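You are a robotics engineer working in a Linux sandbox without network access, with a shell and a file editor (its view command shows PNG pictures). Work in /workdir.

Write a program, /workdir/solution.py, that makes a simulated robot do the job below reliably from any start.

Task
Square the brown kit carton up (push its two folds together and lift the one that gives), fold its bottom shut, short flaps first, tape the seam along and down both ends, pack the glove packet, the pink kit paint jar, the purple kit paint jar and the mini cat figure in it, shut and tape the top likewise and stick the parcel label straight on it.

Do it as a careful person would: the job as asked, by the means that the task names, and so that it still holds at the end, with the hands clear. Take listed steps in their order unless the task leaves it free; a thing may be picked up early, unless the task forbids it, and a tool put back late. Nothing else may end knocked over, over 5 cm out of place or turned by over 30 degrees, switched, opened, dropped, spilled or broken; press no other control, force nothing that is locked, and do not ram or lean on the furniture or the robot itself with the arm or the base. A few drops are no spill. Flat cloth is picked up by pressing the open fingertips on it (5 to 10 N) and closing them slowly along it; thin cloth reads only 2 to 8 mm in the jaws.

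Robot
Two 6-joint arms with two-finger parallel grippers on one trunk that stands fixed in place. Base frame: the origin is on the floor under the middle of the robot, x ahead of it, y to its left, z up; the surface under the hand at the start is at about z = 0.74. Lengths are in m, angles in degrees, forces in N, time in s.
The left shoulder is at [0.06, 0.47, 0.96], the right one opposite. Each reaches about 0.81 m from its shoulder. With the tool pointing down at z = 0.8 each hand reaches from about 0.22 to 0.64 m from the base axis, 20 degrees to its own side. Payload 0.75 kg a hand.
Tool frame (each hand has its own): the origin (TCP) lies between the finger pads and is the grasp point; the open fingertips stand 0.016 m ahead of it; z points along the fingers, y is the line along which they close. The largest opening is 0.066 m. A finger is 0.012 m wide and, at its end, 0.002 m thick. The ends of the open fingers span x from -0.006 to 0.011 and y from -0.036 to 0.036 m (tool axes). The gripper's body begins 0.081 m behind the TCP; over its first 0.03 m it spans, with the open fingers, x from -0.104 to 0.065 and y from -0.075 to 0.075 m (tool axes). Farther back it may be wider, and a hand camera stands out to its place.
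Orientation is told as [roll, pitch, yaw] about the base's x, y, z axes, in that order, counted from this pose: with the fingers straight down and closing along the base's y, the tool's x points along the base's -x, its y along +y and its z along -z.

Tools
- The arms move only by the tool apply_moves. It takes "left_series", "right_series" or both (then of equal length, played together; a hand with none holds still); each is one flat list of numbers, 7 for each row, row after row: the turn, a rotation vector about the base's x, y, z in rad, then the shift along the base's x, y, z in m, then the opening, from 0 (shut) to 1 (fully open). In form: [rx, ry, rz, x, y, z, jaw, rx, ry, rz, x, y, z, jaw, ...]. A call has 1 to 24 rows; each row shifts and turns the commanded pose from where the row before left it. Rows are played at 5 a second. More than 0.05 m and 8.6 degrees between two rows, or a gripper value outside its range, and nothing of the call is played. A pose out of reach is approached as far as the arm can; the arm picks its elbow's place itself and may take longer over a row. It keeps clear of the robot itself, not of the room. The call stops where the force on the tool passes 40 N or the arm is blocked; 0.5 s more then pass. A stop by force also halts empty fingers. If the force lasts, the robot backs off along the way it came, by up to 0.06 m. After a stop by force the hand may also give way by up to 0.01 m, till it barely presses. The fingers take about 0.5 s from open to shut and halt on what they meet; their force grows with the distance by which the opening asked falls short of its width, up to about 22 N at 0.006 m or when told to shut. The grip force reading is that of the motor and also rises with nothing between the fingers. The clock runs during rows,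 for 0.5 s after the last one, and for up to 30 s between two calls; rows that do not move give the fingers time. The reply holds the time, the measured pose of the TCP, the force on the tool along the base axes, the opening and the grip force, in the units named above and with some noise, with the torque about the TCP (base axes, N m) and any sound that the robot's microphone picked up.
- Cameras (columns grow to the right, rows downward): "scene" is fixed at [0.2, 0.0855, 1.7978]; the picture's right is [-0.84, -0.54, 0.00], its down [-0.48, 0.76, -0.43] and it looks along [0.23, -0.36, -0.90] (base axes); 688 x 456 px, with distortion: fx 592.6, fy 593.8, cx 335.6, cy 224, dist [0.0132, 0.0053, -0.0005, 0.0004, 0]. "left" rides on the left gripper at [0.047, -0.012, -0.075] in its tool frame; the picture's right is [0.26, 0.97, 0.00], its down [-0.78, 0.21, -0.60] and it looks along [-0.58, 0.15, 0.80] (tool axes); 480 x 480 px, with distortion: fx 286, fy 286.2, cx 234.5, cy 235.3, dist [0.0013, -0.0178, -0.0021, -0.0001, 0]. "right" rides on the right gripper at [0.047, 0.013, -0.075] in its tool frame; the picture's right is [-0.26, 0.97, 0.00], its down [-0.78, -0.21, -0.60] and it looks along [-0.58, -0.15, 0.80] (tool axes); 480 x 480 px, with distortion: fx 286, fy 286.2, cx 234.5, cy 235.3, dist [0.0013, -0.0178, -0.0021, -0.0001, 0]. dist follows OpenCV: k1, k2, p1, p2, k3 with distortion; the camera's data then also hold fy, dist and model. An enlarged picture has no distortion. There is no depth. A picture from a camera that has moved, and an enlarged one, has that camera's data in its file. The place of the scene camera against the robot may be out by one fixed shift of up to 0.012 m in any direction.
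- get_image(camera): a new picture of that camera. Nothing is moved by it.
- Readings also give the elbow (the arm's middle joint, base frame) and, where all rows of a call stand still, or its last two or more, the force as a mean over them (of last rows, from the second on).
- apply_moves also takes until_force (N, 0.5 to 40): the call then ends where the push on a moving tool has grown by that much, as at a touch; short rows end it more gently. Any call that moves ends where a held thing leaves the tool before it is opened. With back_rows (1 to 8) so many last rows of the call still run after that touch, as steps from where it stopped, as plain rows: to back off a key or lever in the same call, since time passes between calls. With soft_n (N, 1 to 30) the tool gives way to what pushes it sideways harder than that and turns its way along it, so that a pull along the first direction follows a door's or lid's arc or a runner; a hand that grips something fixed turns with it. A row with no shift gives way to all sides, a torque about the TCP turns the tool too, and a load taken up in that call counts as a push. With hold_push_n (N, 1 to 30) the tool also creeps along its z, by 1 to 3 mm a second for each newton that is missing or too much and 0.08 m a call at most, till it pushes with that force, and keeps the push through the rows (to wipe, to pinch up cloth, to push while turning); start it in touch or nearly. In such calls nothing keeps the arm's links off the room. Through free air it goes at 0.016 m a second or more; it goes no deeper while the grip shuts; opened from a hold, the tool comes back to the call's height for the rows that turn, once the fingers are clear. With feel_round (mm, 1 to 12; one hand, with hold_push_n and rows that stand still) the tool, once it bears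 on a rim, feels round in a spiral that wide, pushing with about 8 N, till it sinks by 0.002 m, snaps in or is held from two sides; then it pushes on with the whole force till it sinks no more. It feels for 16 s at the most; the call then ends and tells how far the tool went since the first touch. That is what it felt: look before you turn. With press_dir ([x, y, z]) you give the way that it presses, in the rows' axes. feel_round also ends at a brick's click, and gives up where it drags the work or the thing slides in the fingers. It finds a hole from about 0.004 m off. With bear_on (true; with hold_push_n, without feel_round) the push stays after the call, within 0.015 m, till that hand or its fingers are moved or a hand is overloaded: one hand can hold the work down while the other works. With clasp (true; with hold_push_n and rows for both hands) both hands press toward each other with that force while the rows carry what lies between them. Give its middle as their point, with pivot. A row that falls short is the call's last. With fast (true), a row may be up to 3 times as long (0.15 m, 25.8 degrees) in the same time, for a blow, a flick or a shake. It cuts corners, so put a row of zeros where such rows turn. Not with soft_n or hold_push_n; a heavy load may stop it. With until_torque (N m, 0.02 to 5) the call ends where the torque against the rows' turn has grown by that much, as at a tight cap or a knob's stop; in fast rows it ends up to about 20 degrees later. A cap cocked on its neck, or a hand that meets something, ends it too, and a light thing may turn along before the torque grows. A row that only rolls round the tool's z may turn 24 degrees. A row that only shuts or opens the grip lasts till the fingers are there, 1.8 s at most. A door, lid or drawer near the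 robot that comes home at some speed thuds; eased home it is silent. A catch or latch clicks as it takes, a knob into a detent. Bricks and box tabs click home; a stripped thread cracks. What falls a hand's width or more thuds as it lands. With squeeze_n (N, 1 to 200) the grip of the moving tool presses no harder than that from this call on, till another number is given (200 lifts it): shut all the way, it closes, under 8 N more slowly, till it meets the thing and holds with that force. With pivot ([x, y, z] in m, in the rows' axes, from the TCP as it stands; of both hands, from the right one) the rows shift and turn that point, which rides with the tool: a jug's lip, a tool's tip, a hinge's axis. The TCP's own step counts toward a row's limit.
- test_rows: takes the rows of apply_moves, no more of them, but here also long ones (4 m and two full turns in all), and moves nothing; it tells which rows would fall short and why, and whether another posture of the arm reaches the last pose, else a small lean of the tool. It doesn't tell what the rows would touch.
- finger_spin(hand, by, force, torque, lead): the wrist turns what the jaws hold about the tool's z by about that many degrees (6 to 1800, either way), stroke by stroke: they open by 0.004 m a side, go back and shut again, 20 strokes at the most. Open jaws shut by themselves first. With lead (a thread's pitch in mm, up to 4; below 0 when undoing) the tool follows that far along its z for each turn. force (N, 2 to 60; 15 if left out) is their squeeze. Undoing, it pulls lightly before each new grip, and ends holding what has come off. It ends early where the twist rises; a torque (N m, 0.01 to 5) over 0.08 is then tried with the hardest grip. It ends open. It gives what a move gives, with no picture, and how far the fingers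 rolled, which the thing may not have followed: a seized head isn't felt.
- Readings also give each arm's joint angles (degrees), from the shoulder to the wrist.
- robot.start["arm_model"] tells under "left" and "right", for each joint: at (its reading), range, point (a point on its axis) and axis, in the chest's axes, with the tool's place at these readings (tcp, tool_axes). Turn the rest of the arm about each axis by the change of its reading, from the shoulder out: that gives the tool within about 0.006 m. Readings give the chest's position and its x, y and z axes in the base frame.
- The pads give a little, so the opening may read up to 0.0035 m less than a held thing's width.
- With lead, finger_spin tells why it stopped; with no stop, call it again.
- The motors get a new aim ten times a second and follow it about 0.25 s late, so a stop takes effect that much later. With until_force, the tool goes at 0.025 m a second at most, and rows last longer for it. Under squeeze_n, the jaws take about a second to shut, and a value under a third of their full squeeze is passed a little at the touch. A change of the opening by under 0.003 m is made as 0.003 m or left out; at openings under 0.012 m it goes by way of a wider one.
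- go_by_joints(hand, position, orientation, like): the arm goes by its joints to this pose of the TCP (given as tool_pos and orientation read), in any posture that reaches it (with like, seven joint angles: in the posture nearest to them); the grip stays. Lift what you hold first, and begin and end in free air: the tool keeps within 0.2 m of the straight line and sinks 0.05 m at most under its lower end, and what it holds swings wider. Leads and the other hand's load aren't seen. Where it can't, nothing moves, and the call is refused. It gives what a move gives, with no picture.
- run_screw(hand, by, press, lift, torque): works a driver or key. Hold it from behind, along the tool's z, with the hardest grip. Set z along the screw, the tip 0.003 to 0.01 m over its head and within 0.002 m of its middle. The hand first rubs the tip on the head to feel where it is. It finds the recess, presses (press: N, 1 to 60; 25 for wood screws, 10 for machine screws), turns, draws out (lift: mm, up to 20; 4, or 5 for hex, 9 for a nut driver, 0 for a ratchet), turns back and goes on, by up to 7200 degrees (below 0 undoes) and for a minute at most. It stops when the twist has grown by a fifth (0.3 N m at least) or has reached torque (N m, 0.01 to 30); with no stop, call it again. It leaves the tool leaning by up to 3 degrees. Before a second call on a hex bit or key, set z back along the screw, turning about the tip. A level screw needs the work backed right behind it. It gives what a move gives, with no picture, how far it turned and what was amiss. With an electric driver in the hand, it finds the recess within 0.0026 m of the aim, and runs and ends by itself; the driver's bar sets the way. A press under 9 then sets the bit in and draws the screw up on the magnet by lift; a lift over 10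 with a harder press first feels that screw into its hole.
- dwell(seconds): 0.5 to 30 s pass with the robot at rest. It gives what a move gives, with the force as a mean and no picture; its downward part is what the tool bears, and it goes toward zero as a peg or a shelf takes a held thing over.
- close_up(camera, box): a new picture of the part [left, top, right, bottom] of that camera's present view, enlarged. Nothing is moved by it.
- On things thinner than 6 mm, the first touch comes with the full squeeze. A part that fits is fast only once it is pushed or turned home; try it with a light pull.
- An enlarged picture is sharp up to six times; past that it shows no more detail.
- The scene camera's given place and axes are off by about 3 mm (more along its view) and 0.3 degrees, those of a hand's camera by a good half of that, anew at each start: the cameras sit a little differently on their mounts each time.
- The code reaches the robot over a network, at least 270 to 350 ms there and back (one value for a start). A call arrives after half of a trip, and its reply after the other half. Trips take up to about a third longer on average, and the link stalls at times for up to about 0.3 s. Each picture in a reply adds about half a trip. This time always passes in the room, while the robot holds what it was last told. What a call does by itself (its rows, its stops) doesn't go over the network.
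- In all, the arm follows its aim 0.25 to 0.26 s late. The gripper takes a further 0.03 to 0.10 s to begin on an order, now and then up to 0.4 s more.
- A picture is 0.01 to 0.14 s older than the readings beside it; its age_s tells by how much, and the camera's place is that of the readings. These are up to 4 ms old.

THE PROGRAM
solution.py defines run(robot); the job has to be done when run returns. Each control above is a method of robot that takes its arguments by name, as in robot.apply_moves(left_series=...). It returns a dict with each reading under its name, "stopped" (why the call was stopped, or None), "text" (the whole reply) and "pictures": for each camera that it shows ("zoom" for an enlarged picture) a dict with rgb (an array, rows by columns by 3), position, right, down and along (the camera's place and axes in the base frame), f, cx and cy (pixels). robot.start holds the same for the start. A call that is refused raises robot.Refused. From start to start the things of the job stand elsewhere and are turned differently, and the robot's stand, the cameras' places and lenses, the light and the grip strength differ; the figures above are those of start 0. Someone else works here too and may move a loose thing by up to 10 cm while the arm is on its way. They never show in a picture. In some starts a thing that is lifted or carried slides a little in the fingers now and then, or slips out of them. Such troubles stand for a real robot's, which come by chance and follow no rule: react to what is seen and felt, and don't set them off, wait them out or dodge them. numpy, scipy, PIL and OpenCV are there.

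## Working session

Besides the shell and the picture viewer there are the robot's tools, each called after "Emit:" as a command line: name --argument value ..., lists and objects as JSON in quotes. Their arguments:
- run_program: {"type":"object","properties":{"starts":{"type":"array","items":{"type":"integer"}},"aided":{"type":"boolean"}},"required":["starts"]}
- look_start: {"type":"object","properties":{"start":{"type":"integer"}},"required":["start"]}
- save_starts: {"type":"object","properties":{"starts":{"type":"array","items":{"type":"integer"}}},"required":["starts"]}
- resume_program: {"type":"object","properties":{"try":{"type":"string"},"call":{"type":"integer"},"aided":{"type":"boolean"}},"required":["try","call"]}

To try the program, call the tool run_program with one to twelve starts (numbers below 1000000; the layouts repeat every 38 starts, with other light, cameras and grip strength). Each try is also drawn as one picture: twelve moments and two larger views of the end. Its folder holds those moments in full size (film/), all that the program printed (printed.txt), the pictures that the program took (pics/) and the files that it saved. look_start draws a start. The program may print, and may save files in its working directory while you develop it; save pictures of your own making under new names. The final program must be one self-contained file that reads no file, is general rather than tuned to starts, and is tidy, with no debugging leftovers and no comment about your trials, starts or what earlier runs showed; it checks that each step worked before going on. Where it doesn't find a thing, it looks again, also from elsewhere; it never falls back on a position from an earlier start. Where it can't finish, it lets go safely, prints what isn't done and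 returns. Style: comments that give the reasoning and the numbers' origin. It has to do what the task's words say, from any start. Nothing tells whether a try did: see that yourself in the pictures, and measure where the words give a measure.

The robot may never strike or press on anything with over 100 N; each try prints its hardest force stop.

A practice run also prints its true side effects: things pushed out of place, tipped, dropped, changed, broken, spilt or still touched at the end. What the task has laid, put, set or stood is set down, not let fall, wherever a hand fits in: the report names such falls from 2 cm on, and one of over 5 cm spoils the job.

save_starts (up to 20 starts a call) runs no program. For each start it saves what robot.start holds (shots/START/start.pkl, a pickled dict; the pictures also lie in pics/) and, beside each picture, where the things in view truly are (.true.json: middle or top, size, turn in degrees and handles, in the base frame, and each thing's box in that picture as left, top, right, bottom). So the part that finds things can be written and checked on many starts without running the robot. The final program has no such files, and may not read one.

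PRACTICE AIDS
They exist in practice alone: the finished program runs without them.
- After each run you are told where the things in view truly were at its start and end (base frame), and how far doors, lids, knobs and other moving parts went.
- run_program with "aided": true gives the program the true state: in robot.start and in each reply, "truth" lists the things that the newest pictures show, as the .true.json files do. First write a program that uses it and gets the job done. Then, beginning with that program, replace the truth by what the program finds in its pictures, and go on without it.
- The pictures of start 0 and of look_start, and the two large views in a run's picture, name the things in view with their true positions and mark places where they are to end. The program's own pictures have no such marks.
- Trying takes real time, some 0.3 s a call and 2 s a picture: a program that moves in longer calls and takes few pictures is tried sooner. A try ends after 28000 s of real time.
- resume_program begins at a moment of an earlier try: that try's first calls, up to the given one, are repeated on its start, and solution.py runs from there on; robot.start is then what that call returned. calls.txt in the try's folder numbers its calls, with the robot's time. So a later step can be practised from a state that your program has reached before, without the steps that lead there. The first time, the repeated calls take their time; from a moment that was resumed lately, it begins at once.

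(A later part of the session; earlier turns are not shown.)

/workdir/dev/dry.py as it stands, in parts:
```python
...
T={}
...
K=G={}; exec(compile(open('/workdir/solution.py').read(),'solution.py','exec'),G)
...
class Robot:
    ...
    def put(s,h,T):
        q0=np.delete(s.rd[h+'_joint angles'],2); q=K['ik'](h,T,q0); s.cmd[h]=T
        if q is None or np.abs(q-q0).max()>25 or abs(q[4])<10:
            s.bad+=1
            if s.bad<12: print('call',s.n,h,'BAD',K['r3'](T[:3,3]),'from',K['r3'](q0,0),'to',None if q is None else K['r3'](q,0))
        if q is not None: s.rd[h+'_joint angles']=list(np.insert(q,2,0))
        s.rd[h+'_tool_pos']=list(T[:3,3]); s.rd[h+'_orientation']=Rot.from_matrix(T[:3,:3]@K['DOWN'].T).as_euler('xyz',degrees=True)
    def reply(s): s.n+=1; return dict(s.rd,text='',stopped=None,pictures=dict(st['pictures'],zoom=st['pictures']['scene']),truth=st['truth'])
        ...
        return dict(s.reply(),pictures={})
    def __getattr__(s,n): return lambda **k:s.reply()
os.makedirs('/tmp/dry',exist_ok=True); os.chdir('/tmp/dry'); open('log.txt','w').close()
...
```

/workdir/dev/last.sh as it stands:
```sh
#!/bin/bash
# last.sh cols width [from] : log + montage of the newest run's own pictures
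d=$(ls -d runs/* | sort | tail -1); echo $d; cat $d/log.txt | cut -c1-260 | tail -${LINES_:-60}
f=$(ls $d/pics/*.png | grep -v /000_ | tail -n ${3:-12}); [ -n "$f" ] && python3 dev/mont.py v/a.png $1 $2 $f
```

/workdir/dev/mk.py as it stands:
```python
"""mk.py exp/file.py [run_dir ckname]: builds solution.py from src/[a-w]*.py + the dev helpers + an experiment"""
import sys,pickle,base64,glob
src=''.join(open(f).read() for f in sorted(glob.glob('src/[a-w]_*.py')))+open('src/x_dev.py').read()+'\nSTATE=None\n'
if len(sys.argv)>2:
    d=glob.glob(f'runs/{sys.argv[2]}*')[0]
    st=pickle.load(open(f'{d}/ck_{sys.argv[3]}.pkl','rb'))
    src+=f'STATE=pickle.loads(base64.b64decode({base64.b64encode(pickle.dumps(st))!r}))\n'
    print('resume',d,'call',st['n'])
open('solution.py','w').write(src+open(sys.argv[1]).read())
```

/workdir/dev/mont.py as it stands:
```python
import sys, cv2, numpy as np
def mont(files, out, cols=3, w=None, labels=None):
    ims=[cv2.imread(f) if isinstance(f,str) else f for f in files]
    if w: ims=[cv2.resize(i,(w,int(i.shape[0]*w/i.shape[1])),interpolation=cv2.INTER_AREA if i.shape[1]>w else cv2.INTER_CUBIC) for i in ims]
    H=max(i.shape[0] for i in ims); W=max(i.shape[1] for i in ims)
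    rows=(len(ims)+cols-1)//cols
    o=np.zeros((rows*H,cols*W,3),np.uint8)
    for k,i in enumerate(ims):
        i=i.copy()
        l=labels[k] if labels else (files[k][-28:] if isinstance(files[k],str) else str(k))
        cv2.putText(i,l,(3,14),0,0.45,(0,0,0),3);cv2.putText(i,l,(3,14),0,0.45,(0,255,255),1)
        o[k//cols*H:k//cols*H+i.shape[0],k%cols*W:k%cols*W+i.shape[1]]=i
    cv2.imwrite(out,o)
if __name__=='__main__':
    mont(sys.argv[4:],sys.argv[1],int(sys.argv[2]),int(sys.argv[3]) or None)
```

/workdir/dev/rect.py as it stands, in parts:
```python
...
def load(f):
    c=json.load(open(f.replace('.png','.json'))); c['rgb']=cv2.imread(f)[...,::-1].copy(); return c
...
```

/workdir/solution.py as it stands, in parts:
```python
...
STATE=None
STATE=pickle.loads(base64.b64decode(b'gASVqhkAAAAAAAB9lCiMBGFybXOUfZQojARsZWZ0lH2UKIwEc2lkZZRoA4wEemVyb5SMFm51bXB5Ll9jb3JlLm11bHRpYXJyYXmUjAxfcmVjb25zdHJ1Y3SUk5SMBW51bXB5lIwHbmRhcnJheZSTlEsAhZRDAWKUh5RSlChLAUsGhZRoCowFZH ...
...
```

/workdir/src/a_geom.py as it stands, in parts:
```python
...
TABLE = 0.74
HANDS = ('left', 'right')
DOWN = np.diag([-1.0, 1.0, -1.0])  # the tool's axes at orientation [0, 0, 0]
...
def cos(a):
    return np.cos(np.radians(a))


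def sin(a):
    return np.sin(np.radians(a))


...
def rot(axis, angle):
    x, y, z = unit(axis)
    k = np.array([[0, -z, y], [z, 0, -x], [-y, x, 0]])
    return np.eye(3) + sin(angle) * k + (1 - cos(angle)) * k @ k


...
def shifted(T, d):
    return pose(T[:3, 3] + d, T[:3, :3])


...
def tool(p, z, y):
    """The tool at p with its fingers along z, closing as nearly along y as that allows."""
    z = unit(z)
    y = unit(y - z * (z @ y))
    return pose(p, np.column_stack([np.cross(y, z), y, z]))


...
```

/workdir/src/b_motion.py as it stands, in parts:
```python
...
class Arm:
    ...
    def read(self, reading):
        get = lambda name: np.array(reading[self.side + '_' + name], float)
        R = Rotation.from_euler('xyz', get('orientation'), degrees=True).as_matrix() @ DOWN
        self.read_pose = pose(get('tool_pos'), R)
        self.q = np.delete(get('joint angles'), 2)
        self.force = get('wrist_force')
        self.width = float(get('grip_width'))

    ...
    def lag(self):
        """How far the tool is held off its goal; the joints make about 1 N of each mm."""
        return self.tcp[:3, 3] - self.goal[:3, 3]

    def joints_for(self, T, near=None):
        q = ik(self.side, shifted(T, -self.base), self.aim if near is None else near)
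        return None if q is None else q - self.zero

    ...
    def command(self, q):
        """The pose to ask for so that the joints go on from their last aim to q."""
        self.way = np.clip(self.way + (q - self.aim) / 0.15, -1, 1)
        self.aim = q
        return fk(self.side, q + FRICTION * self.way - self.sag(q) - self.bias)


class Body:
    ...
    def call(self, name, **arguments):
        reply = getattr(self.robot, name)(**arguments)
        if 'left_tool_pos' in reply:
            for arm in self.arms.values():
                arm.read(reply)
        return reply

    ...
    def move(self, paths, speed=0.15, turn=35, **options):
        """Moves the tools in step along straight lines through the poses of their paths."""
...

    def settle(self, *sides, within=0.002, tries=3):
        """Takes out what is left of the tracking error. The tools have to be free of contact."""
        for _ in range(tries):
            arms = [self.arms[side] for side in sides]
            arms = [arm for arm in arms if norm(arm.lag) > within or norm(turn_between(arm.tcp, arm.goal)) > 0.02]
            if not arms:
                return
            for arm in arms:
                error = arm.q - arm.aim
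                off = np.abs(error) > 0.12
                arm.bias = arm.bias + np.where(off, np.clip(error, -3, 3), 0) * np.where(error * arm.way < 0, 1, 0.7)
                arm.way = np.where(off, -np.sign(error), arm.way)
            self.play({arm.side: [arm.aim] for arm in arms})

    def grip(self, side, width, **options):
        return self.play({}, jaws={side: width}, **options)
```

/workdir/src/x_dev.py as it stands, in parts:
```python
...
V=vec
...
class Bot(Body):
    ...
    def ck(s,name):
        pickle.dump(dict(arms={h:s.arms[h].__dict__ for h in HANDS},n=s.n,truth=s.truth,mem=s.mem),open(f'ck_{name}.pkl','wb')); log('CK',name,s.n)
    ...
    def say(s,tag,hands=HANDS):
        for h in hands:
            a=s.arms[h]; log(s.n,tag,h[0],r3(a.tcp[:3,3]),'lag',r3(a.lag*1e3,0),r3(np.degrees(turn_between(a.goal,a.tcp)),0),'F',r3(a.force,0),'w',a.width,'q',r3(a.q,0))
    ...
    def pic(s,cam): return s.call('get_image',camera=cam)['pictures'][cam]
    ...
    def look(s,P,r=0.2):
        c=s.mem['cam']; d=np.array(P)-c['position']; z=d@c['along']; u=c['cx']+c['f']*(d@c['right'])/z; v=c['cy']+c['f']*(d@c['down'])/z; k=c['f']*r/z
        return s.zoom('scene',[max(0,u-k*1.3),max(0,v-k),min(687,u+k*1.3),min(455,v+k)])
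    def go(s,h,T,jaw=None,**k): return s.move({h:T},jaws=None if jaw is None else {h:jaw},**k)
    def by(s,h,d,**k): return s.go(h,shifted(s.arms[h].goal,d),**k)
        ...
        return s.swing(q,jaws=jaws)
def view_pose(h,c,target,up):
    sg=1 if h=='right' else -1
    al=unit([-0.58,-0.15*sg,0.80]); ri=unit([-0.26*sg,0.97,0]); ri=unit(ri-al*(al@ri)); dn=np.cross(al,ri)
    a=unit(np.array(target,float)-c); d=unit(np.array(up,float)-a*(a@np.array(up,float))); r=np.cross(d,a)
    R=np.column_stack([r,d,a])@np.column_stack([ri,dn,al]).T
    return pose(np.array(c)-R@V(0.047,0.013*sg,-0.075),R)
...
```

```bash
cd /workdir && dev/last.sh 3 480 6
```

```text
runs/016_start35
34 light l [0.477, 0.036, 0.767] lag [3, -2, 5] [-1, -1, 0] F [10, -9, -3] w 0.0659 q [37, 52, 72, 44, 41, -83]
34 light r [0.471, -0.393, 0.755] lag [-3, -1, 1] [0, 0, 1] F [4, 0, -1] w 0.0655 q [3, 34, 105, 25, 43, -107]
35 push l [0.479, 0.034, 0.767] lag [5, 3, 6] [0, 0, 0] F [-11, 11, 5] w 0.0658 q [37, 53, 70, 43, 42, -82]
35 push r [0.473, -0.387, 0.756] lag [-1, -2, 1] [0, 0, 0] F [-3, 0, -1] w 0.0659 q [4, 34, 105, 25, 43, -106]
35  bb=0 bt=0 back=178 fb=0 ft=0 lb=0 lt=0 left=2 [([0.474, -0.105, 0.742], -90.0, 0)]
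36 push l [0.481, 0.03, 0.767] lag [7, 5, 5] [0, 0, 0] F [-11, 12, 7] w 0.0658 q [38, 53, 69, 43, 42, -80]
36 push r [0.476, -0.38, 0.758] lag [2, -2, 3] [0, 0, 0] F [-4, -1, 1] w 0.0659 q [4, 34, 105, 25, 42, -104]
36  bb=0 bt=0 back=178 fb=0 ft=0 lb=0 lt=0 left=2 [([0.474, -0.105, 0.742], -90.0, 0)]
37 push l [0.482, 0.025, 0.768] lag [8, 5, 6] [0, 0, 0] F [-11, 12, 7] w 0.0659 q [38, 54, 67, 42, 42, -79]
37 push r [0.478, -0.372, 0.758] lag [4, -1, 3] [0, -1, 0] F [-3, -1, 1] w 0.0659 q [6, 34, 104, 26, 42, -104]
37  bb=0 bt=0 back=178 fb=0 ft=0 lb=0 lt=0 left=2 [([0.475, -0.103, 0.742], -90.0, 0)]
38 push l [0.483, 0.019, 0.767] lag [9, 6, 5] [0, 0, 0] F [-11, 11, 7] w 0.0659 q [38, 55, 66, 41, 43, -78]
38 push r [0.477, -0.368, 0.755] lag [3, -4, 0] [0, -1, 0] F [-8, -4, 2] w 0.0659 q [6, 35, 104, 26, 42, -103]
38  bb=0 bt=0 back=178 fb=0 ft=0 lb=0 lt=0 left=2 [([0.476, -0.101, 0.742], -92.0, 0)]
39 push l [0.484, 0.018, 0.767] lag [10, 10, 5] [0, -1, 0] F [-12, 20, 10] w 0.0659 q [39, 55, 65, 40, 44, -77]
39 push r [0.478, -0.368, 0.755] lag [4, -11, 0] [-1, -1, 0] F [-8, -11, 7] w 0.0659 q [6, 35, 104, 25, 42, -103]
39  bb=0 bt=0 back=178 fb=0 ft=0 lb=0 lt=0 left=2 [([0.477, -0.102, 0.742], -92.0, 0)]
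CK pushed 41
42 a6 l [0.485, 0.018, 0.768] lag [11, 10, 6] [0, -1, 0] F [-6, 15, 11] w 0.0659 q [39, 55, 64, 40, 44, -77]
42 a6 r [0.477, -0.368, 0.767] lag [3, -12, -3] [-1, -1, 1] F [3, -8, -6] w 0.0658 q [6, 33, 104, 24, 43, -102]
42  bt=0 back=178 fb=0 lb=0 lt=0 left=2 rb=-0 rt=-0 right=2 [([0.477, -0.102, 0.746], -93.0, 2)]
43 a12 l [0.485, 0.018, 0.767] lag [11, 10, 5] [0, -1, 0] F [-6, 16, 11] w 0.0659 q [39, 56, 64, 40, 44, -77]
43 a12 r [0.476, -0.368, 0.783] lag [2, -14, -3] [-1, 0, 1] F [1, -10, -7] w 0.0658 q [6, 31, 104, 22, 46, -100]
43  bt=0 back=178 fb=0 lb=0 lt=0 left=2 rb=-0 rt=-0 right=2 [([0.477, -0.102, 0.75], -93.0, 4)]
44 a20 l [0.485, 0.018, 0.767] lag [11, 10, 5] [0, -1, 0] F [-5, 16, 11] w 0.0659 q [39, 56, 64, 40, 44, -77]
44 a20 r [0.478, -0.366, 0.803] lag [4, -18, -3] [-1, -1, 1] F [-1, -13, -5] w 0.0658 q [7, 28, 103, 21, 48, -98]
44  bt=0 back=178 fb=0 lb=0 lt=0 left=2 rb=-0 rt=-0 right=2 [([0.477, -0.101, 0.756], -93.0, 8)]
CK a20 45
46 a30 l [0.486, 0.019, 0.767] lag [12, 11, 5] [0, -1, 0] F [-5, 18, 12] w 0.0659 q [38, 56, 64, 40, 44, -77]
46 a30 r [0.481, -0.361, 0.827] lag [7, -24, -3] [-1, -1, 1] F [0, -18, -3] w 0.0659 q [8, 26, 102, 20, 51, -96]
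46  bt=0 back=178 fb=0 lb=0 lt=0 left=2 rb=-0 rt=-0 right=2 [([0.478, -0.1, 0.763], -92.0, 11)]
47 a45 l [0.487, 0.02, 0.767] lag [13, 12, 6] [0, -1, 0] F [-6, 19, 12] w 0.0659 q [38, 56, 64, 40, 44, -77]
47 a45 r [0.487, -0.351, 0.862] lag [13, -38, 2] [-2, -2, 1] F [0, -25, 1] w 0.0658 q [9, 23, 99, 17, 56, -91]
47  bt=0 back=178 fb=0 lb=0 lt=0 left=2 rb=-0 rt=-0 right=2 [([0.481, -0.095, 0.774], -92.0, 17)]
48 apply_moves !! stopped in row 4 (right hand): the arm was blocked (hand on something outside); the commanded pose is now the measured one []
48 a60 l [0.491, 0.023, 0.767] lag [17, 15, 6] [0, 0, 2] F [-3, 4, 3] w 0.0659 q [38, 56, 64, 40, 44, -76]
48 a60 r [0.497, -0.344, 0.888] lag [0, 0, 0] [0, 0, 0] F [-2, 0, 0] w 0.0659 q [10, 22, 95, 17, 59, -85]
48  bt=0 back=178 fb=0 lb=0 lt=0 left=2 rb=-0 rt=-0 right=2 [([0.486, -0.091, 0.781], -91.0, 21)]
CK a60 49
50 apply_moves !! stopped in row 11 (right hand): the arm was blocked (hand on something outside); the commanded pose is now the measured one []
50 a75 l [0.501, 0.037, 0.768] lag [27, 29, 6] [1, 0, 3] F [-1, 1, 2] w 0.0659 q [36, 55, 64, 39, 44, -75]
50 a75 r [0.51, -0.324, 0.902] lag [0, 0, 0] [0, 0, 0] F [-1, 0, 0] w 0.0659 q [12, 22, 92, 15, 58, -80]
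50  back=178 fb=0 ft=0 lb=0 lt=0 left=2 rb=-0 rt=-0 right=2 [([0.498, -0.076, 0.786], -90.0, 24)]
51 apply_moves !! stopped in row 11 (right hand): the arm was blocked (hand on something outside); the commanded pose is now the measured one []
51 a90 l [0.51, 0.048, 0.768] lag [36, 40, 6] [1, 0, 3] F [-2, 3, 4] w 0.0659 q [35, 55, 64, 38, 45, -76]
51 a90 r [0.522, -0.309, 0.911] lag [0, 0, 0] [0, 0, 0] F [5, 2, 2] w 0.0659 q [14, 23, 89, 14, 58, -76]
51  back=178 fb=0 ft=0 lb=0 lt=0 left=2 rb=-0 rt=-0 right=2 [([0.508, -0.062, 0.788], -90.0, 25)]
CK a90 52
```

View /workdir/v/a.png

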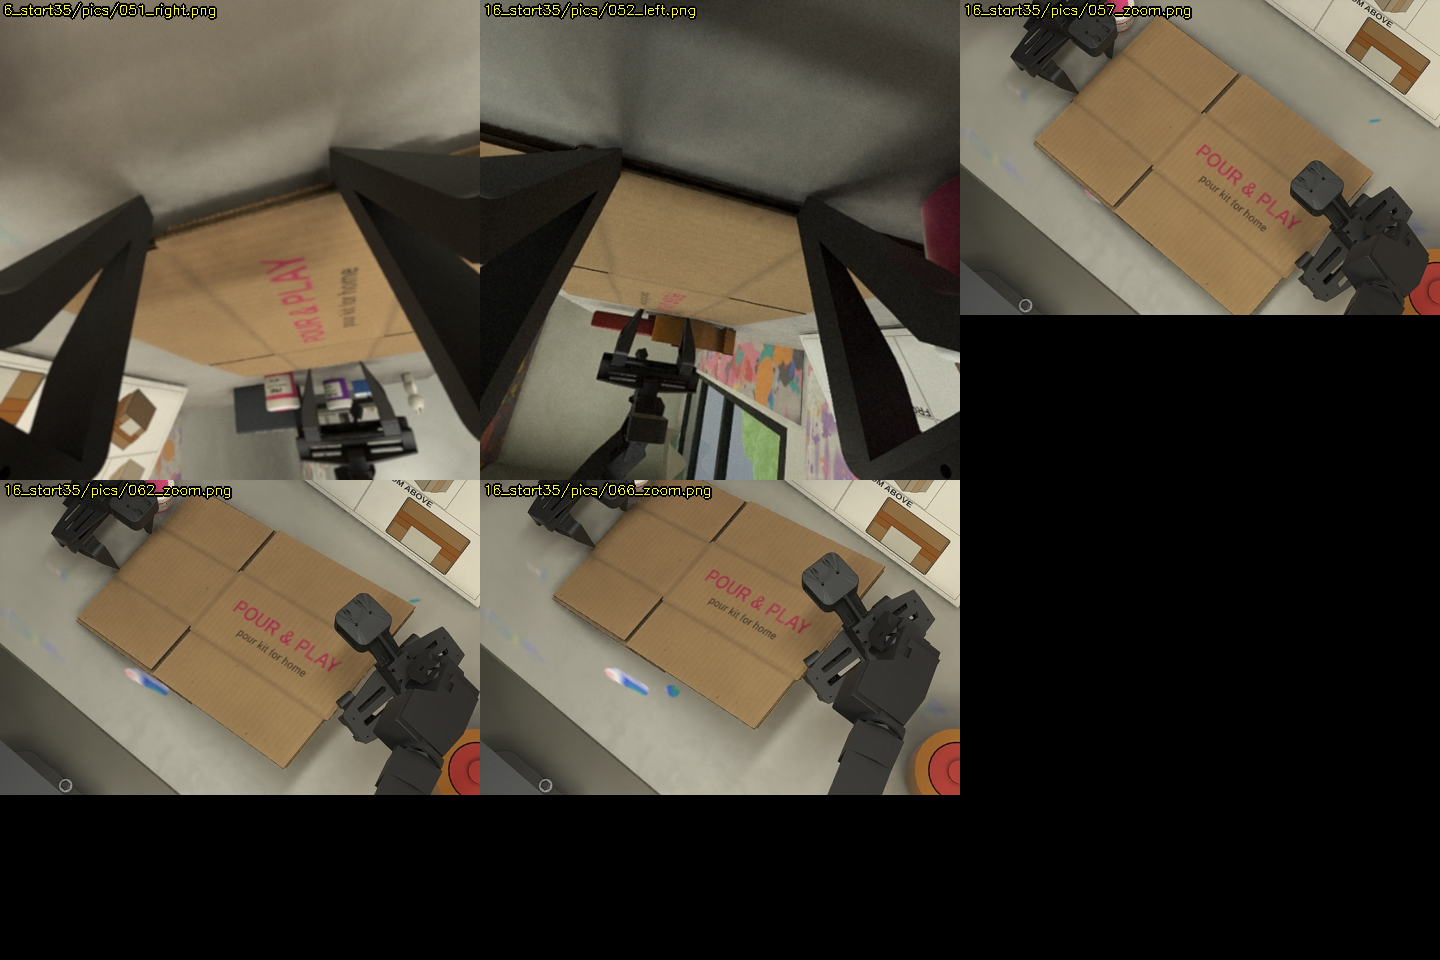

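```bash
cd /workdir && python3 - <<'E'
s=open('src/b_motion.py').read()
s=s.replace('''    def settle(self''','''    def jump(self, side, T):
        """Goes by the robot's own planner, which also makes its aim known exactly."""
        arm = self.arms[side]
        q = arm.joints_for(T)
        arm.sent = arm.command(q)
        angles = Rotation.from_matrix(arm.sent[:3, :3] @ DOWN).as_euler('xyz', degrees=True)
        self.call('go_by_joints', hand=side, position=arm.sent[:3, 3].tolist(), orientation=angles.tolist(),
                  like=np.insert(q, 2, 0).tolist())

    def settle(self''')
open('src/b_motion.py','w').write(s)
s=open('dev/dry.py').read()
s=s.replace("    def __getattr__","""    def go_by_joints(s,hand,position,orientation,like=None):
        if like: s.rd[hand+'_joint angles']=like
        s.put(hand,K['rpy'](position,orientation)); return dict(s.reply(),pictures={})
    def __getattr__""")
open('dev/dry.py','w').write(s)
s=open('src/x_dev.py').read()
s=s.replace("def view_pose","""    def touch(s,h,step=0.004,n=10,d=-Z):
        a=s.arms[h]; l0=a.lag@d
        for i in range(n):
            s.by(h,d*step)
            if l0-a.lag@d>0.0065: break
        s.say('touch',[h]); s.by(h,-d*(l0-a.lag@d-0.003))
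def view_pose""")
open('src/x_dev.py','w').write(s)
E
cat > exp/e9.py <<'E'
def run(robot):
    b=Bot(robot,STATE)
    yaw=-90; e=rot(Z,yaw)@X; t=np.cross(Z,e); O=V(0.474,-0.105,TABLE)-0.11*e; C=O+0.185*e
    def P(a,z,c=0): return O+a*e+z*Z+c*t
    def hand(tip,sg,tilt,y):
        z=-Z*cos(tilt)+sg*e*sin(tilt); T=tool(tip,z,y)
        return shifted(T,-T[:3,:3]@V(0,0,0.016))
    L=hand(P(-0.025,0.0,-0.005),1,25,-e); R=hand(P(0.40,0.0),-1,5,-t)
    b.jump('left',shifted(L,0.1*Z)); b.jump('right',shifted(R,0.1*Z)); b.say('over'); b.grip('left',0)
    b.move({'left':shifted(L,0.02*Z),'right':shifted(R,0.02*Z)}); b.say('near'); b.settle(*HANDS); b.say('settled')
    for h in HANDS: b.touch(h)
    b.say('down'); b.ck('down')
    for i in range(12):
        ok=b.move({'left':shifted(b.left.goal,e*0.005),'right':shifted(b.right.goal,-e*0.005)},speed=0.03); b.say('push'); b.angles()
        if i==5: b.pic('right'); b.ck('pushed')
        if not ok or b.truth['left wall']['now']>10: break
    b.pic('right'); b.look(P(0.18,0.0),0.2); b.ck('end')
E
python3 dev/mk.py exp/e9.py 015 cal && python3 dev/dry.py 35
```

```text
resume runs/015_start35 call 25
dry ok 41 calls 38 rows 0 bad
```

Emit:
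resume_program --try "runs/015_start35" --call 25 --aided true

```text
start 35: the program ran to its end; ended at 97 s after 36 calls; force stops 1, the hardest at 40 N; side effects: kit carton is still touched; kit carton back is still touched; picture: runs/017_start35/film.png
truly, at the start (base frame, m): brown kit carton middle [0.474, -0.105, 0.742], turned -90.0 degrees; glove packet middle [0.44, 0.348, 0.753], turned 91.0 degrees; brown kit carton inside top [0.429, -0.105, 0.818], turned -90.0 degrees; kit paint jar middle [0.566, 0.042, 0.765], turned 7.0 degrees; kit paint jar middle [0.497, 0.235, 0.765], turned 35.0 degrees; mini cat figure middle [0.352, 0.304, 0.778], turned -99.0 degrees; parcel label middle [0.594, 0.195, 0.815], turned -90.0 degrees; brown kit carton left bottom flap middle [0.389, -0.07, 0.748], turned to 0.0 degrees (shut 90.0, open 0.0); brown kit carton front bottom flap middle [0.385, -0.105, 0.742], turned to 0.0 degrees (shut 90.0, open 0.0); label feeder middle [0.62, 0.195, 0.777], turned -90.0 degrees; brown kit carton back bottom flap middle [0.385, -0.255, 0.751], turned to 0.0 degrees (shut 90.0, open 0.0); brown kit carton left wall middle [0.474, -0.07, 0.748], turned to 2.0 degrees (shut 90.0, open 0.0); brown kit carton back wall middle [0.474, -0.255, 0.751], turned to 178.0 degrees (shut 90.0, open 0.0); brown kit carton left top flap middle [0.559, -0.07, 0.748], turned to 0.0 degrees (shut 90.0, open 0.0)
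truly, at the end (base frame, m): brown kit carton middle [0.493, -0.106, 0.742], turned -94.0 degrees; glove packet middle [0.44, 0.348, 0.753], turned 91.0 degrees; brown kit carton inside top [0.448, -0.103, 0.819], turned -94.0 degrees; kit paint jar middle [0.566, 0.042, 0.765], turned 7.0 degrees; kit paint jar middle [0.497, 0.235, 0.765], turned 35.0 degrees; mini cat figure middle [0.352, 0.304, 0.778], turned -99.0 degrees; parcel label middle [0.594, 0.195, 0.815], turned -90.0 degrees; brown kit carton left wall middle [0.495, -0.071, 0.748], turned to 2.0 degrees (shut 90.0, open 0.0); brown kit carton right wall middle [0.48, -0.291, 0.744], turned to 2.0 degrees (shut 90.0, open 0.0); brown kit carton left bottom flap middle [0.41, -0.066, 0.748], turned to 0.0 degrees (shut 90.0, open 0.0); brown kit carton back wall middle [0.483, -0.256, 0.751], turned to 178.0 degrees (shut 90.0, open 0.0); brown kit carton left top flap middle [0.58, -0.077, 0.748], turned to 0.0 degrees (shut 90.0, open 0.0); brown kit carton back top flap middle [0.571, -0.262, 0.751], turned to 0.0 degrees (shut 90.0, open 0.0); brown kit carton front bottom flap middle [0.404, -0.1, 0.742], turned to 0.0 degrees (shut 90.0, open 0.0); red tape gun middle [0.488, -0.526, 0.769], turned 10.0 degrees; brown kit carton back bottom flap middle [0.394, -0.25, 0.751], turned to 0.0 degrees (shut 90.0, open 0.0)
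truly, parts that move: brown kit carton left bottom flap turns from 90 (shut) to 0 (open) degrees: 0 at the start, 0 to 0 on the way, 0 at the end; brown kit carton front bottom flap turns from 90 (shut) to 0 (open) degrees: 0 at the start, 0 to 0 on the way, 0 at the end; brown kit carton back bottom flap turns from 90 (shut) to 0 (open) degrees: 0 at the start, 0 to 0 on the way, 0 at the end; brown kit carton left wall turns from 90 (shut) to 0 (open) degrees: 2 at the start, 2 to 2 on the way, 2 at the end; brown kit carton back wall turns from 90 (shut) to 0 (open) degrees: 178 at the start, 178 to 178 on the way, 178 at the end; brown kit carton left top flap turns from 90 (shut) to 0 (open) degrees: 0 at the start, 0 to 0 on the way, 0 at the end; brown kit carton front top flap turns from 90 (shut) to 0 (open) degrees: 0 at the start, 0 to 0 on the way, 0 at the end; brown kit carton back top flap turns from 90 (shut) to 0 (open) degrees: 0 at the start, 0 to 0 on the way, 0 at the end
```

```bash
cd /workdir && dev/last.sh 3 480 3
```

```text
runs/017_start35
27 over l [0.469, 0.035, 0.858] lag [0, -2, 4] [-1, 0, 0] F [-8, 8, 0] w 0.0659 q [40, 44, 64, 23, 57, 30]
27 over r [0.475, -0.396, 0.857] lag [1, 1, 1] [0, 0, 0] F [-8, 0, 2] w 0.0659 q [8, 22, 101, 6, 57, -85]
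29 near l [0.468, 0.035, 0.778] lag [-1, -2, 3] [0, 0, 0] F [2, -1, 2] w 0.0 q [41, 52, 66, 26, 48, 25]
29 near r [0.472, -0.397, 0.777] lag [-2, 0, 1] [0, 0, 0] F [2, 0, 3] w 0.0659 q [8, 30, 104, 7, 45, -87]
32 settled l [0.468, 0.038, 0.773] lag [-1, 1, -2] [0, 0, 0] F [10, -10, -5] w 0.0 q [40, 52, 67, 26, 48, 25]
32 settled r [0.472, -0.396, 0.774] lag [-2, 0, -2] [0, 0, 0] F [5, 1, -5] w 0.0659 q [8, 31, 104, 7, 45, -87]
37 touch l [0.471, 0.037, 0.762] lag [2, 1, 7] [0, 0, 0] F [-11, 10, 10] w 0.0 q [40, 54, 66, 27, 47, 24]
45 touch r [0.472, -0.395, 0.755] lag [-2, 1, 7] [0, 0, 1] F [-14, -3, 20] w 0.0644 q [8, 34, 104, 8, 42, -88]
46 down l [0.473, 0.039, 0.765] lag [4, 2, 4] [0, 0, 0] F [-1, 1, -3] w 0.0 q [40, 53, 66, 26, 47, 24]
46 down r [0.472, -0.395, 0.755] lag [-2, 1, 3] [0, 0, 0] F [-1, 0, 2] w 0.0651 q [8, 34, 104, 8, 42, -88]
CK down 46
47 push l [0.473, 0.033, 0.763] lag [4, 1, 2] [0, 0, 0] F [-11, 9, 3] w 0.0 q [41, 54, 64, 26, 48, 26]
47 push r [0.474, -0.391, 0.757] lag [0, 1, 4] [0, 0, 0] F [-4, -1, -1] w 0.0659 q [8, 34, 104, 8, 42, -88]
47  bb=0 bt=0 back=178 fb=0 ft=0 lb=0 lt=0 left=2 [([0.474, -0.105, 0.742], -90.0, 0)]
48 push l [0.472, 0.027, 0.764] lag [3, 0, 3] [0, 0, 0] F [-11, 10, 3] w 0.0 q [41, 55, 63, 25, 48, 26]
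48 push r [0.476, -0.386, 0.758] lag [2, 1, 5] [0, -1, 0] F [-6, -1, 2] w 0.0659 q [9, 34, 104, 8, 42, -87]
48  bb=0 bt=0 back=178 fb=0 ft=0 lb=0 lt=0 left=2 [([0.474, -0.105, 0.742], -90.0, 0)]
49 push l [0.471, 0.022, 0.765] lag [2, 0, 4] [0, 0, 0] F [-11, 10, 2] w 0.0 q [42, 55, 62, 25, 48, 27]
49 push r [0.477, -0.381, 0.755] lag [3, 1, 3] [0, 0, 0] F [-10, -2, 4] w 0.0659 q [10, 34, 103, 7, 42, -86]
49  bb=0 bt=0 back=178 fb=0 ft=0 lb=0 lt=0 left=2 [([0.474, -0.105, 0.742], -90.0, 0)]
50 push l [0.471, 0.017, 0.764] lag [2, 0, 4] [0, 0, 0] F [-11, 10, 2] w 0.0 q [42, 56, 60, 24, 49, 28]
50 push r [0.477, -0.38, 0.755] lag [3, -4, 3] [0, 0, 0] F [-9, -6, 7] w 0.0659 q [10, 34, 103, 7, 42, -85]
50  bb=0 bt=0 back=178 fb=0 ft=0 lb=0 lt=0 left=2 [([0.474, -0.105, 0.742], -90.0, 0)]
51 push l [0.472, 0.012, 0.764] lag [3, 0, 3] [0, 0, 0] F [-12, 10, 3] w 0.0 q [42, 57, 58, 24, 50, 29]
51 push r [0.477, -0.374, 0.755] lag [3, -3, 3] [0, 0, 0] F [-8, -6, 7] w 0.0659 q [11, 34, 103, 7, 42, -84]
51  bb=0 bt=0 back=178 fb=0 ft=0 lb=0 lt=0 left=2 [([0.474, -0.105, 0.742], -90.0, 0)]
52 push l [0.473, 0.01, 0.763] lag [4, 3, 3] [0, 0, 0] F [-13, 15, 4] w 0.0 q [42, 58, 57, 23, 51, 30]
52 push r [0.476, -0.372, 0.755] lag [2, -6, 2] [0, 0, 0] F [-11, -9, 8] w 0.0659 q [11, 34, 103, 7, 42, -84]
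52  bb=0 bt=0 back=178 fb=0 ft=0 lb=0 lt=0 left=2 [([0.475, -0.104, 0.742], -90.0, 0)]
CK pushed 53
54 push l [0.476, 0.01, 0.764] lag [7, 9, 3] [1, 0, 0] F [-13, 20, 6] w 0.0 q [42, 58, 56, 23, 51, 30]
54 push r [0.477, -0.372, 0.756] lag [3, -11, 3] [-1, 0, 1] F [-11, -11, 9] w 0.0659 q [11, 34, 102, 6, 42, -84]
54  bt=0 back=178 fb=0 lb=0 lt=0 left=2 rb=-0 right=2 [([0.477, -0.104, 0.742], -91.0, 0)]
55 push l [0.481, 0.01, 0.763] lag [12, 13, 3] [1, 0, 0] F [-14, 24, 8] w 0.0 q [42, 59, 54, 22, 52, 31]
55 push r [0.477, -0.372, 0.755] lag [3, -16, 2] [-1, 0, 1] F [-11, -16, 9] w 0.0659 q [11, 34, 102, 6, 42, -84]
55  bt=0 back=178 fb=0 lb=0 lt=0 left=2 rb=-0 right=2 [([0.48, -0.104, 0.742], -91.0, 0)]
56 push l [0.484, 0.009, 0.763] lag [15, 17, 3] [1, 0, 1] F [-14, 28, 8] w 0.0 q [42, 60, 52, 21, 53, 32]
56 push r [0.479, -0.372, 0.755] lag [5, -21, 2] [-1, 0, 2] F [-12, -18, 11] w 0.0659 q [12, 35, 102, 5, 43, -84]
56  bt=0 back=178 fb=0 lb=0 lt=0 left=2 rb=-0 right=2 [([0.483, -0.105, 0.742], -92.0, 0)]
57 push l [0.489, 0.008, 0.764] lag [20, 21, 3] [1, -1, 1] F [-14, 30, 11] w 0.0 q [42, 61, 50, 21, 54, 33]
57 push r [0.479, -0.372, 0.755] lag [5, -25, 3] [-2, 0, 2] F [-14, -23, 10] w 0.0659 q [12, 35, 101, 5, 43, -84]
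57  bt=0 back=178 fb=0 lb=0 lt=0 left=2 rb=-0 right=2 [([0.487, -0.105, 0.742], -92.0, 0)]
58 push l [0.493, 0.008, 0.764] lag [24, 26, 3] [2, -1, 1] F [-14, 34, 10] w 0.0 q [42, 62, 48, 20, 55, 34]
58 push r [0.479, -0.371, 0.755] lag [5, -30, 2] [-2, 0, 2] F [-14, -27, 12] w 0.0659 q [12, 35, 101, 4, 43, -84]
58  bt=0 back=178 fb=0 lb=0 lt=0 left=2 rb=-0 right=2 [([0.489, -0.106, 0.742], -93.0, 0)]
59 apply_moves !! stopped in row 1 (left hand): the force on the tool passed its limit at 40 N (the readings are from after the stop); the commanded pose is now the measured one []
59 push l [0.497, 0.008, 0.762] lag [0, 0, 0] [0, 0, 0] F [14, -10, 3] w 0.0 q [42, 63, 47, 20, 56, 34]
59 push r [0.479, -0.371, 0.755] lag [0, 0, 0] [0, 0, 0] F [-2, 0, 3] w 0.0658 q [12, 35, 101, 4, 44, -83]
59  bt=0 back=178 fb=0 lb=0 lt=0 left=2 rb=-0 right=2 [([0.493, -0.106, 0.742], -94.0, 0)]
CK end 61
```

View /workdir/v/a.png

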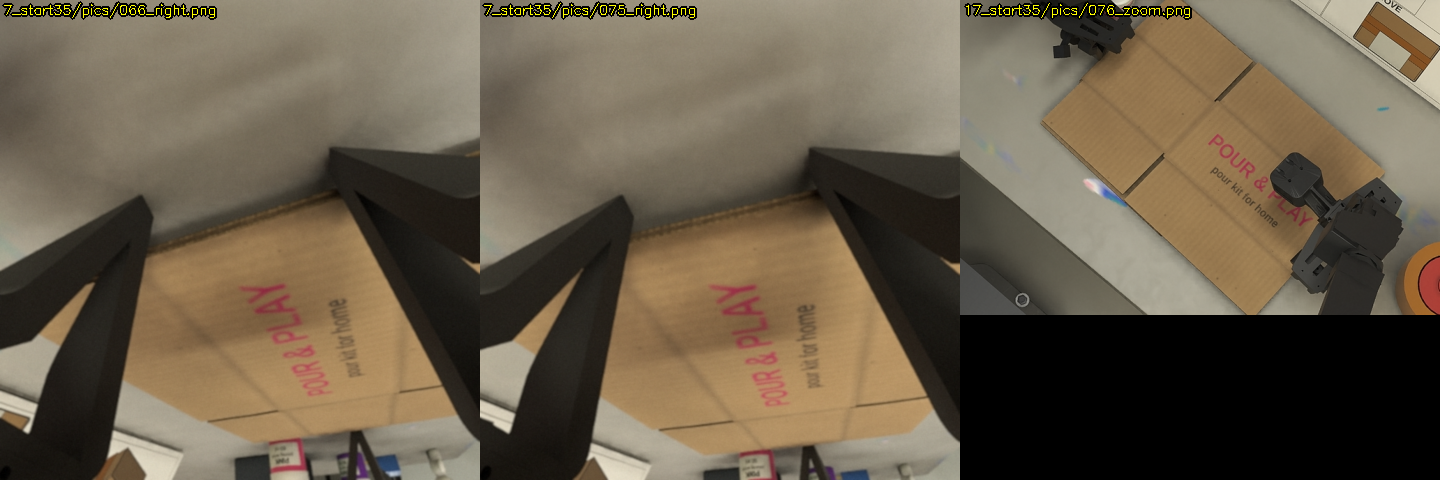

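```bash
cd /workdir && cat > exp/e10.py <<'E'
def run(robot):
    b=Bot(robot,STATE)
    yaw=-90; e=rot(Z,yaw)@X; t=np.cross(Z,e); O=V(0.474,-0.105,TABLE)-0.11*e; C=O+0.185*e
    def P(a,z,c=0): return O+a*e+z*Z+c*t
    b.move({'left':shifted(b.left.goal,e*0.006),'right':shifted(b.right.goal,-e*0.006)},speed=0.03); b.say('push')
    R0=b.right.goal
    for a in (4,8,14,20,30,45,60,75,90):
        ok=b.go('right',shifted(R0,0.15*(e*(cos(a)-1)+Z*sin(a))),speed=0.05); b.say(f'a{a}'); b.angles()
        if a in (20,60,90): b.look(P(0.18,0.05),0.2); b.ck(f'a{a}')
        if not ok: break
E
python3 dev/mk.py exp/e10.py 017 pushed && python3 dev/dry.py 35
```

```text
resume runs/017_start35 call 53
dry ok 13 calls 28 rows 0 bad
```

Emit:
resume_program --try "runs/017_start35" --call 53 --aided true

```text
start 35: the program ran to its end; ended at 102 s after 11 calls; force stops 1, the hardest at 40 N; side effects: kit carton right is still touched; kit carton left is still touched; picture: runs/018_start35/film.png
truly, at the start (base frame, m): brown kit carton middle [0.474, -0.105, 0.742], turned -90.0 degrees; glove packet middle [0.44, 0.348, 0.753], turned 91.0 degrees; brown kit carton inside top [0.429, -0.105, 0.818], turned -90.0 degrees; kit paint jar middle [0.566, 0.042, 0.765], turned 7.0 degrees; kit paint jar middle [0.497, 0.235, 0.765], turned 35.0 degrees; mini cat figure middle [0.352, 0.304, 0.778], turned -99.0 degrees; parcel label middle [0.594, 0.195, 0.815], turned -90.0 degrees; brown kit carton left bottom flap middle [0.389, -0.07, 0.748], turned to 0.0 degrees (shut 90.0, open 0.0); brown kit carton front bottom flap middle [0.385, -0.105, 0.742], turned to 0.0 degrees (shut 90.0, open 0.0); label feeder middle [0.62, 0.195, 0.777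], turned -90.0 degrees; brown kit carton back bottom flap middle [0.385, -0.255, 0.751], turned to 0.0 degrees (shut 90.0, open 0.0); brown kit carton left wall middle [0.474, -0.07, 0.748], turned to 2.0 degrees (shut 90.0, open 0.0); brown kit carton back wall middle [0.474, -0.255, 0.751], turned to 178.0 degrees (shut 90.0, open 0.0); brown kit carton left top flap middle [0.559, -0.07, 0.748], turned to 0.0 degrees (shut 90.0, open 0.0)
truly, at the end (base frame, m): glove packet middle [0.44, 0.348, 0.753], turned 91.0 degrees; brown kit carton inside top [0.442, -0.065, 0.854], turned -88.0 degrees; kit paint jar middle [0.566, 0.042, 0.765], turned 7.0 degrees; kit paint jar middle [0.497, 0.235, 0.765], turned 35.0 degrees; mini cat figure middle [0.352, 0.304, 0.778], turned -99.0 degrees; parcel label middle [0.594, 0.195, 0.815], turned -90.0 degrees; brown kit carton left wall middle [0.486, -0.058, 0.776], turned to 2.1 degrees (shut 90.0, open 0.0); brown kit carton right wall middle [0.494, -0.263, 0.855], turned to 2.1 degrees (shut 90.0, open 0.0); brown kit carton left bottom flap middle [0.401, -0.061, 0.776], turned to 0.0 degrees (shut 90.0, open 0.0); brown kit carton left top flap middle [0.571, -0.054, 0.776], turned to 0.0 degrees (shut 90.0, open 0.0); brown kit carton right top flap middle [0.579, -0.259, 0.855], turned to -0.0 degrees (shut 90.0, open 0.0); brown kit carton back wall middle [0.493, -0.228, 0.848], turned to 177.9 degrees (shut 90.0, open 0.0); brown kit carton right bottom flap middle [0.409, -0.266, 0.855], turned to -0.0 degrees (shut 90.0, open 0.0); brown kit carton front bottom flap middle [0.399, -0.096, 0.783], turned to 0.0 degrees (shut 90.0, open 0.0); brown kit carton front top flap middle [0.576, -0.089, 0.783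], turned to 0.0 degrees (shut 90.0, open 0.0); brown kit carton back top flap middle [0.582, -0.224, 0.848], turned to 0.0 degrees (shut 90.0, open 0.0)
truly, parts that move: brown kit carton left bottom flap turns from 90 (shut) to 0 (open) degrees: 0 at the start, 0 to 0 on the way, 0 at the end; brown kit carton front bottom flap turns from 90 (shut) to 0 (open) degrees: 0 at the start, 0 to 0 on the way, 0 at the end; brown kit carton back bottom flap turns from 90 (shut) to 0 (open) degrees: 0 at the start, 0 to 0 on the way, 0 at the end; brown kit carton left wall turns from 90 (shut) to 0 (open) degrees: 2 at the start, 2 to 2.1 on the way, 2.1 at the end; brown kit carton back wall turns from 90 (shut) to 0 (open) degrees: 178 at the start, 177.9 to 178 on the way, 177.9 at the end; brown kit carton left top flap turns from 90 (shut) to 0 (open) degrees: 0 at the start, 0 to 0 on the way, 0 at the end; brown kit carton front top flap turns from 90 (shut) to 0 (open) degrees: 0 at the start, 0 to 0 on the way, 0 at the end; brown kit carton back top flap turns from 90 (shut) to 0 (open) degrees: 0 at the start, 0 to 0 on the way, 0 at the end
```

```bash
cd /workdir && dev/last.sh 3 480 3
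```

```text
runs/018_start35
54 push l [0.477, 0.01, 0.763] lag [8, 10, 2] [1, 0, 0] F [-13, 19, 6] w 0.0 q [42, 58, 55, 23, 51, 30]
54 push r [0.477, -0.372, 0.755] lag [3, -11, 2] [-1, 0, 1] F [-8, -12, 11] w 0.0659 q [11, 34, 102, 6, 42, -84]
55 a4 l [0.477, 0.01, 0.763] lag [8, 9, 2] [1, 0, 0] F [-12, 18, 6] w 0.0 q [42, 58, 55, 23, 52, 30]
55 a4 r [0.477, -0.372, 0.76] lag [3, -12, -3] [-1, 0, 1] F [4, -9, -6] w 0.0659 q [11, 34, 102, 6, 44, -84]
55  bt=0 back=178 fb=0 ft=0 lb=0 lt=0 left=2 rb=-0 right=2 []
56 a8 l [0.477, 0.01, 0.763] lag [8, 9, 3] [1, 0, 0] F [-11, 17, 5] w 0.0 q [42, 58, 55, 23, 52, 30]
56 a8 r [0.478, -0.372, 0.772] lag [4, -13, -1] [-1, 0, 1] F [2, -10, -6] w 0.0659 q [11, 32, 102, 6, 45, -83]
56  bt=0 back=178 fb=0 ft=0 lb=0 lt=0 left=2 rb=-0 right=2 []
57 a14 l [0.478, 0.011, 0.763] lag [9, 10, 3] [1, 0, 0] F [-10, 18, 6] w 0.0 q [42, 58, 55, 23, 52, 30]
57 a14 r [0.477, -0.37, 0.788] lag [3, -14, -1] [-1, 0, 1] F [2, -10, -6] w 0.0659 q [12, 30, 102, 5, 47, -83]
57  bb=0 bt=0 back=178 fb=0 ft=0 lb=0 lt=0 left=2 rb=-0 right=2 []
58 a20 l [0.478, 0.011, 0.763] lag [9, 10, 2] [1, 0, 0] F [-9, 18, 6] w 0.0 q [42, 59, 55, 23, 52, 30]
58 a20 r [0.477, -0.368, 0.803] lag [3, -16, -1] [-1, 0, 1] F [0, -12, -4] w 0.0659 q [12, 29, 101, 5, 49, -82]
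58  bb=0 bt=0 back=178 fb=0 ft=0 lb=0 lt=0 left=2 rb=-0 right=2 []
CK a20 59
60 a30 l [0.48, 0.012, 0.763] lag [11, 12, 2] [1, 0, 0] F [-8, 19, 7] w 0.0 q [42, 59, 55, 23, 52, 30]
60 a30 r [0.479, -0.362, 0.827] lag [5, -21, -1] [-2, -1, 1] F [-1, -16, -3] w 0.0659 q [13, 26, 100, 4, 53, -80]
60  bt=0 back=178 fb=0 lb=0 lt=0 left=2 rb=-0 rt=-0 right=2 [([0.48, -0.1, 0.763], -91.0, 11)]
61 a45 l [0.481, 0.013, 0.763] lag [12, 12, 3] [1, 0, 0] F [-8, 18, 8] w 0.0 q [42, 59, 55, 22, 52, 30]
61 a45 r [0.485, -0.351, 0.863] lag [11, -34, 4] [-3, -1, 2] F [-2, -25, 3] w 0.0659 q [15, 24, 96, 2, 59, -78]
61  bt=0 back=178 fb=0 lb=0 lt=0 left=2 rb=-0 rt=-0 right=2 [([0.482, -0.097, 0.774], -91.0, 17)]
62 a60 l [0.482, 0.014, 0.763] lag [13, 13, 2] [1, 0, 0] F [-7, 17, 7] w 0.0 q [42, 59, 55, 22, 52, 30]
62 a60 r [0.495, -0.345, 0.89] lag [21, -59, 8] [-3, -2, -2] F [1, -30, 3] w 0.0657 q [15, 23, 92, 2, 64, -74]
62  back=178 fb=0 ft=0 lb=0 lt=0 left=2 rb=-0 rt=-0 right=2 [([0.485, -0.094, 0.782], -89.0, 21)]
CK a60 63
64 apply_moves !! stopped in row 4 (right hand): the force on the tool passed its limit at 40 N (the readings are from after the stop); the commanded pose is now the measured one []
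64 a75 l [0.481, 0.014, 0.763] lag [12, 13, 3] [1, 0, 1] F [-10, 9, 2] w 0.0 q [42, 59, 55, 22, 52, 31]
64 a75 r [0.501, -0.342, 0.898] lag [0, 0, 0] [0, 0, 0] F [5, 1, 1] w 0.0659 q [16, 23, 89, 1, 65, -72]
64  bt=0 back=178 fb=0 ft=0 lb=0 lt=0 left=2 rb=-0 rt=-0 right=2 []
```

View /workdir/v/a.png

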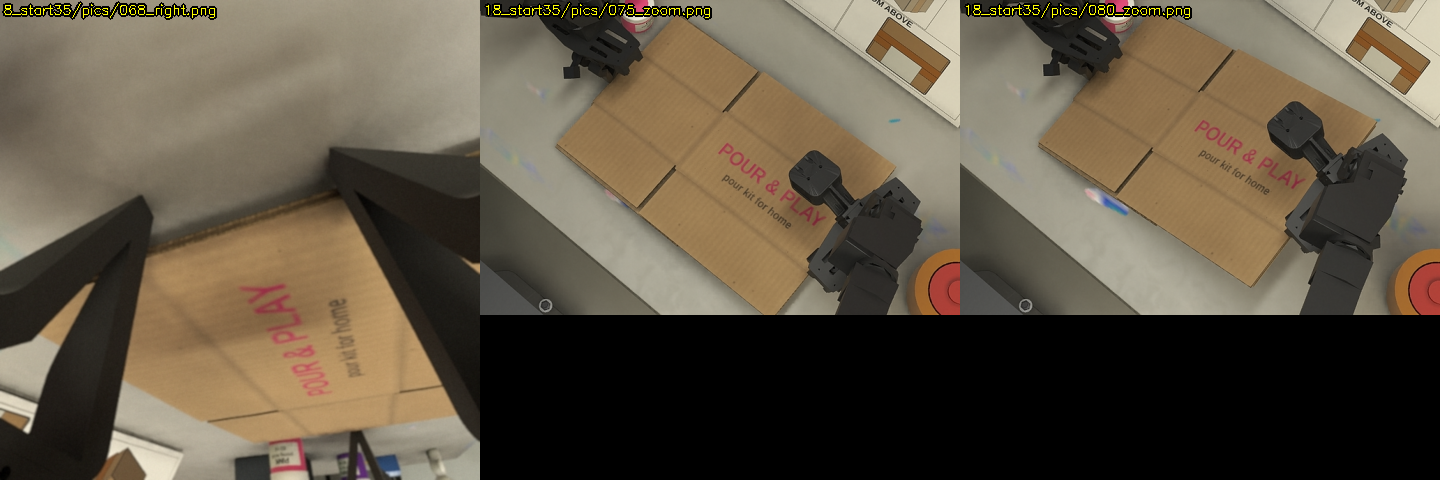

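```bash
cd /workdir && python3 - <<'E'
import pickle,glob,json
seen={}
for f in sorted(glob.glob('runs/015*/shot_*.pkl')):
    for t in pickle.load(open(f,'rb'))['truth'] or []:
        if 'carton' in t['name']: seen.setdefault(t['name'],t)
for k,t in seen.items(): print({a:b for a,b in t.items() if a not in('box','boxes')})
E
```

```text
{'name': 'brown kit carton', 'centre': [0.474, -0.105, 0.742], 'size': [0.22, 0.101, 0.004], 'yaw': -90.0, 'tilt': 0, 'foot_top_z': [0.74, 0.743]}
{'name': 'brown kit carton inside', 'top': [0.429, -0.105, 0.818], 'size': [0.208, 0.138], 'yaw': -90.0}
{'name': 'brown kit carton left bottom flap', 'centre': [0.389, -0.07, 0.748], 'handles': [[0.359, -0.094, 0.749]], 'moves': 'turns', 'axis': [0.0, -1.0, 0.03], 'pivot': [0.427, -0.07, 0.748], 'now': 0.0, 'shut_open': [90.0, 0.0]}
{'name': 'brown kit carton left wall', 'centre': [0.474, -0.07, 0.748], 'moves': 'turns', 'axis': [-1.0, 0.0, 0.0], 'pivot': [0.474, -0.145, 0.749], 'now': 2.0, 'shut_open': [90.0, 0.0]}
{'name': 'brown kit carton front bottom flap', 'centre': [0.385, -0.105, 0.742], 'handles': [[0.355, -0.069, 0.742]], 'moves': 'turns', 'axis': [0.0, 1.0, 0.0], 'pivot': [0.423, -0.105, 0.742], 'now': 0.0, 'shut_open': [90.0, 0.0]}
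{'name': 'brown kit carton left top flap', 'centre': [0.559, -0.07, 0.748], 'handles': [[0.589, -0.07, 0.748]], 'moves': 'turns', 'axis': [0.0, 1.0, -0.03], 'pivot': [0.521, -0.07, 0.748], 'now': 0.0, 'shut_open': [90.0, 0.0]}
{'name': 'brown kit carton front top flap', 'centre': [0.563, -0.105, 0.742], 'handles': [[0.593, -0.105, 0.742]], 'moves': 'turns', 'axis': [0.0, -1.0, 0.0], 'pivot': [0.525, -0.105, 0.742], 'now': 0.0, 'shut_open': [90.0, 0.0]}
{'name': 'brown kit carton back bottom flap', 'centre': [0.385, -0.255, 0.751], 'handles': [[0.355, -0.291, 0.751]], 'moves': 'turns', 'axis': [0.0, -1.0, 0.0], 'pivot': [0.423, -0.255, 0.751], 'now': 0.0, 'shut_open': [90.0, 0.0]}
{'name': 'brown kit carton back wall', 'centre': [0.474, -0.255, 0.751], 'moves': 'turns', 'axis': [-1.0, 0.0, 0.0], 'pivot': [0.474, -0.365, 0.749], 'now': 178.0, 'shut_open': [90.0, 0.0]}
{'name': 'brown kit carton back top flap', 'centre': [0.563, -0.255, 0.751], 'handles': [[0.593, -0.255, 0.751]], 'moves': 'turns', 'axis': [0.0, 1.0, 0.0], 'pivot': [0.525, -0.255, 0.751], 'now': 0.0, 'shut_open': [90.0, 0.0]}
{'name': 'brown kit carton right wall', 'centre': [0.474, -0.29, 0.744], 'moves': 'turns', 'axis': [-1.0, 0.0, 0.0], 'pivot': [0.474, -0.215, 0.743], 'now': 2.0, 'shut_open': [90.0, 0.0]}
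{'name': 'brown kit carton right bottom flap', 'centre': [0.389, -0.29, 0.744], 'handles': [[0.359, -0.266, 0.744]], 'moves': 'turns', 'axis': [0.0, 1.0, -0.03], 'pivot': [0.427, -0.29, 0.744], 'now': -0.0, 'shut_open': [90.0, 0.0]}
{'name': 'brown kit carton right top flap', 'centre': [0.559, -0.29, 0.744], 'handles': [[0.589, -0.29, 0.744]], 'moves': 'turns', 'axis': [0.0, -1.0, 0.03], 'pivot': [0.521, -0.29, 0.744], 'now': -0.0, 'shut_open': [90.0, 0.0]}
```

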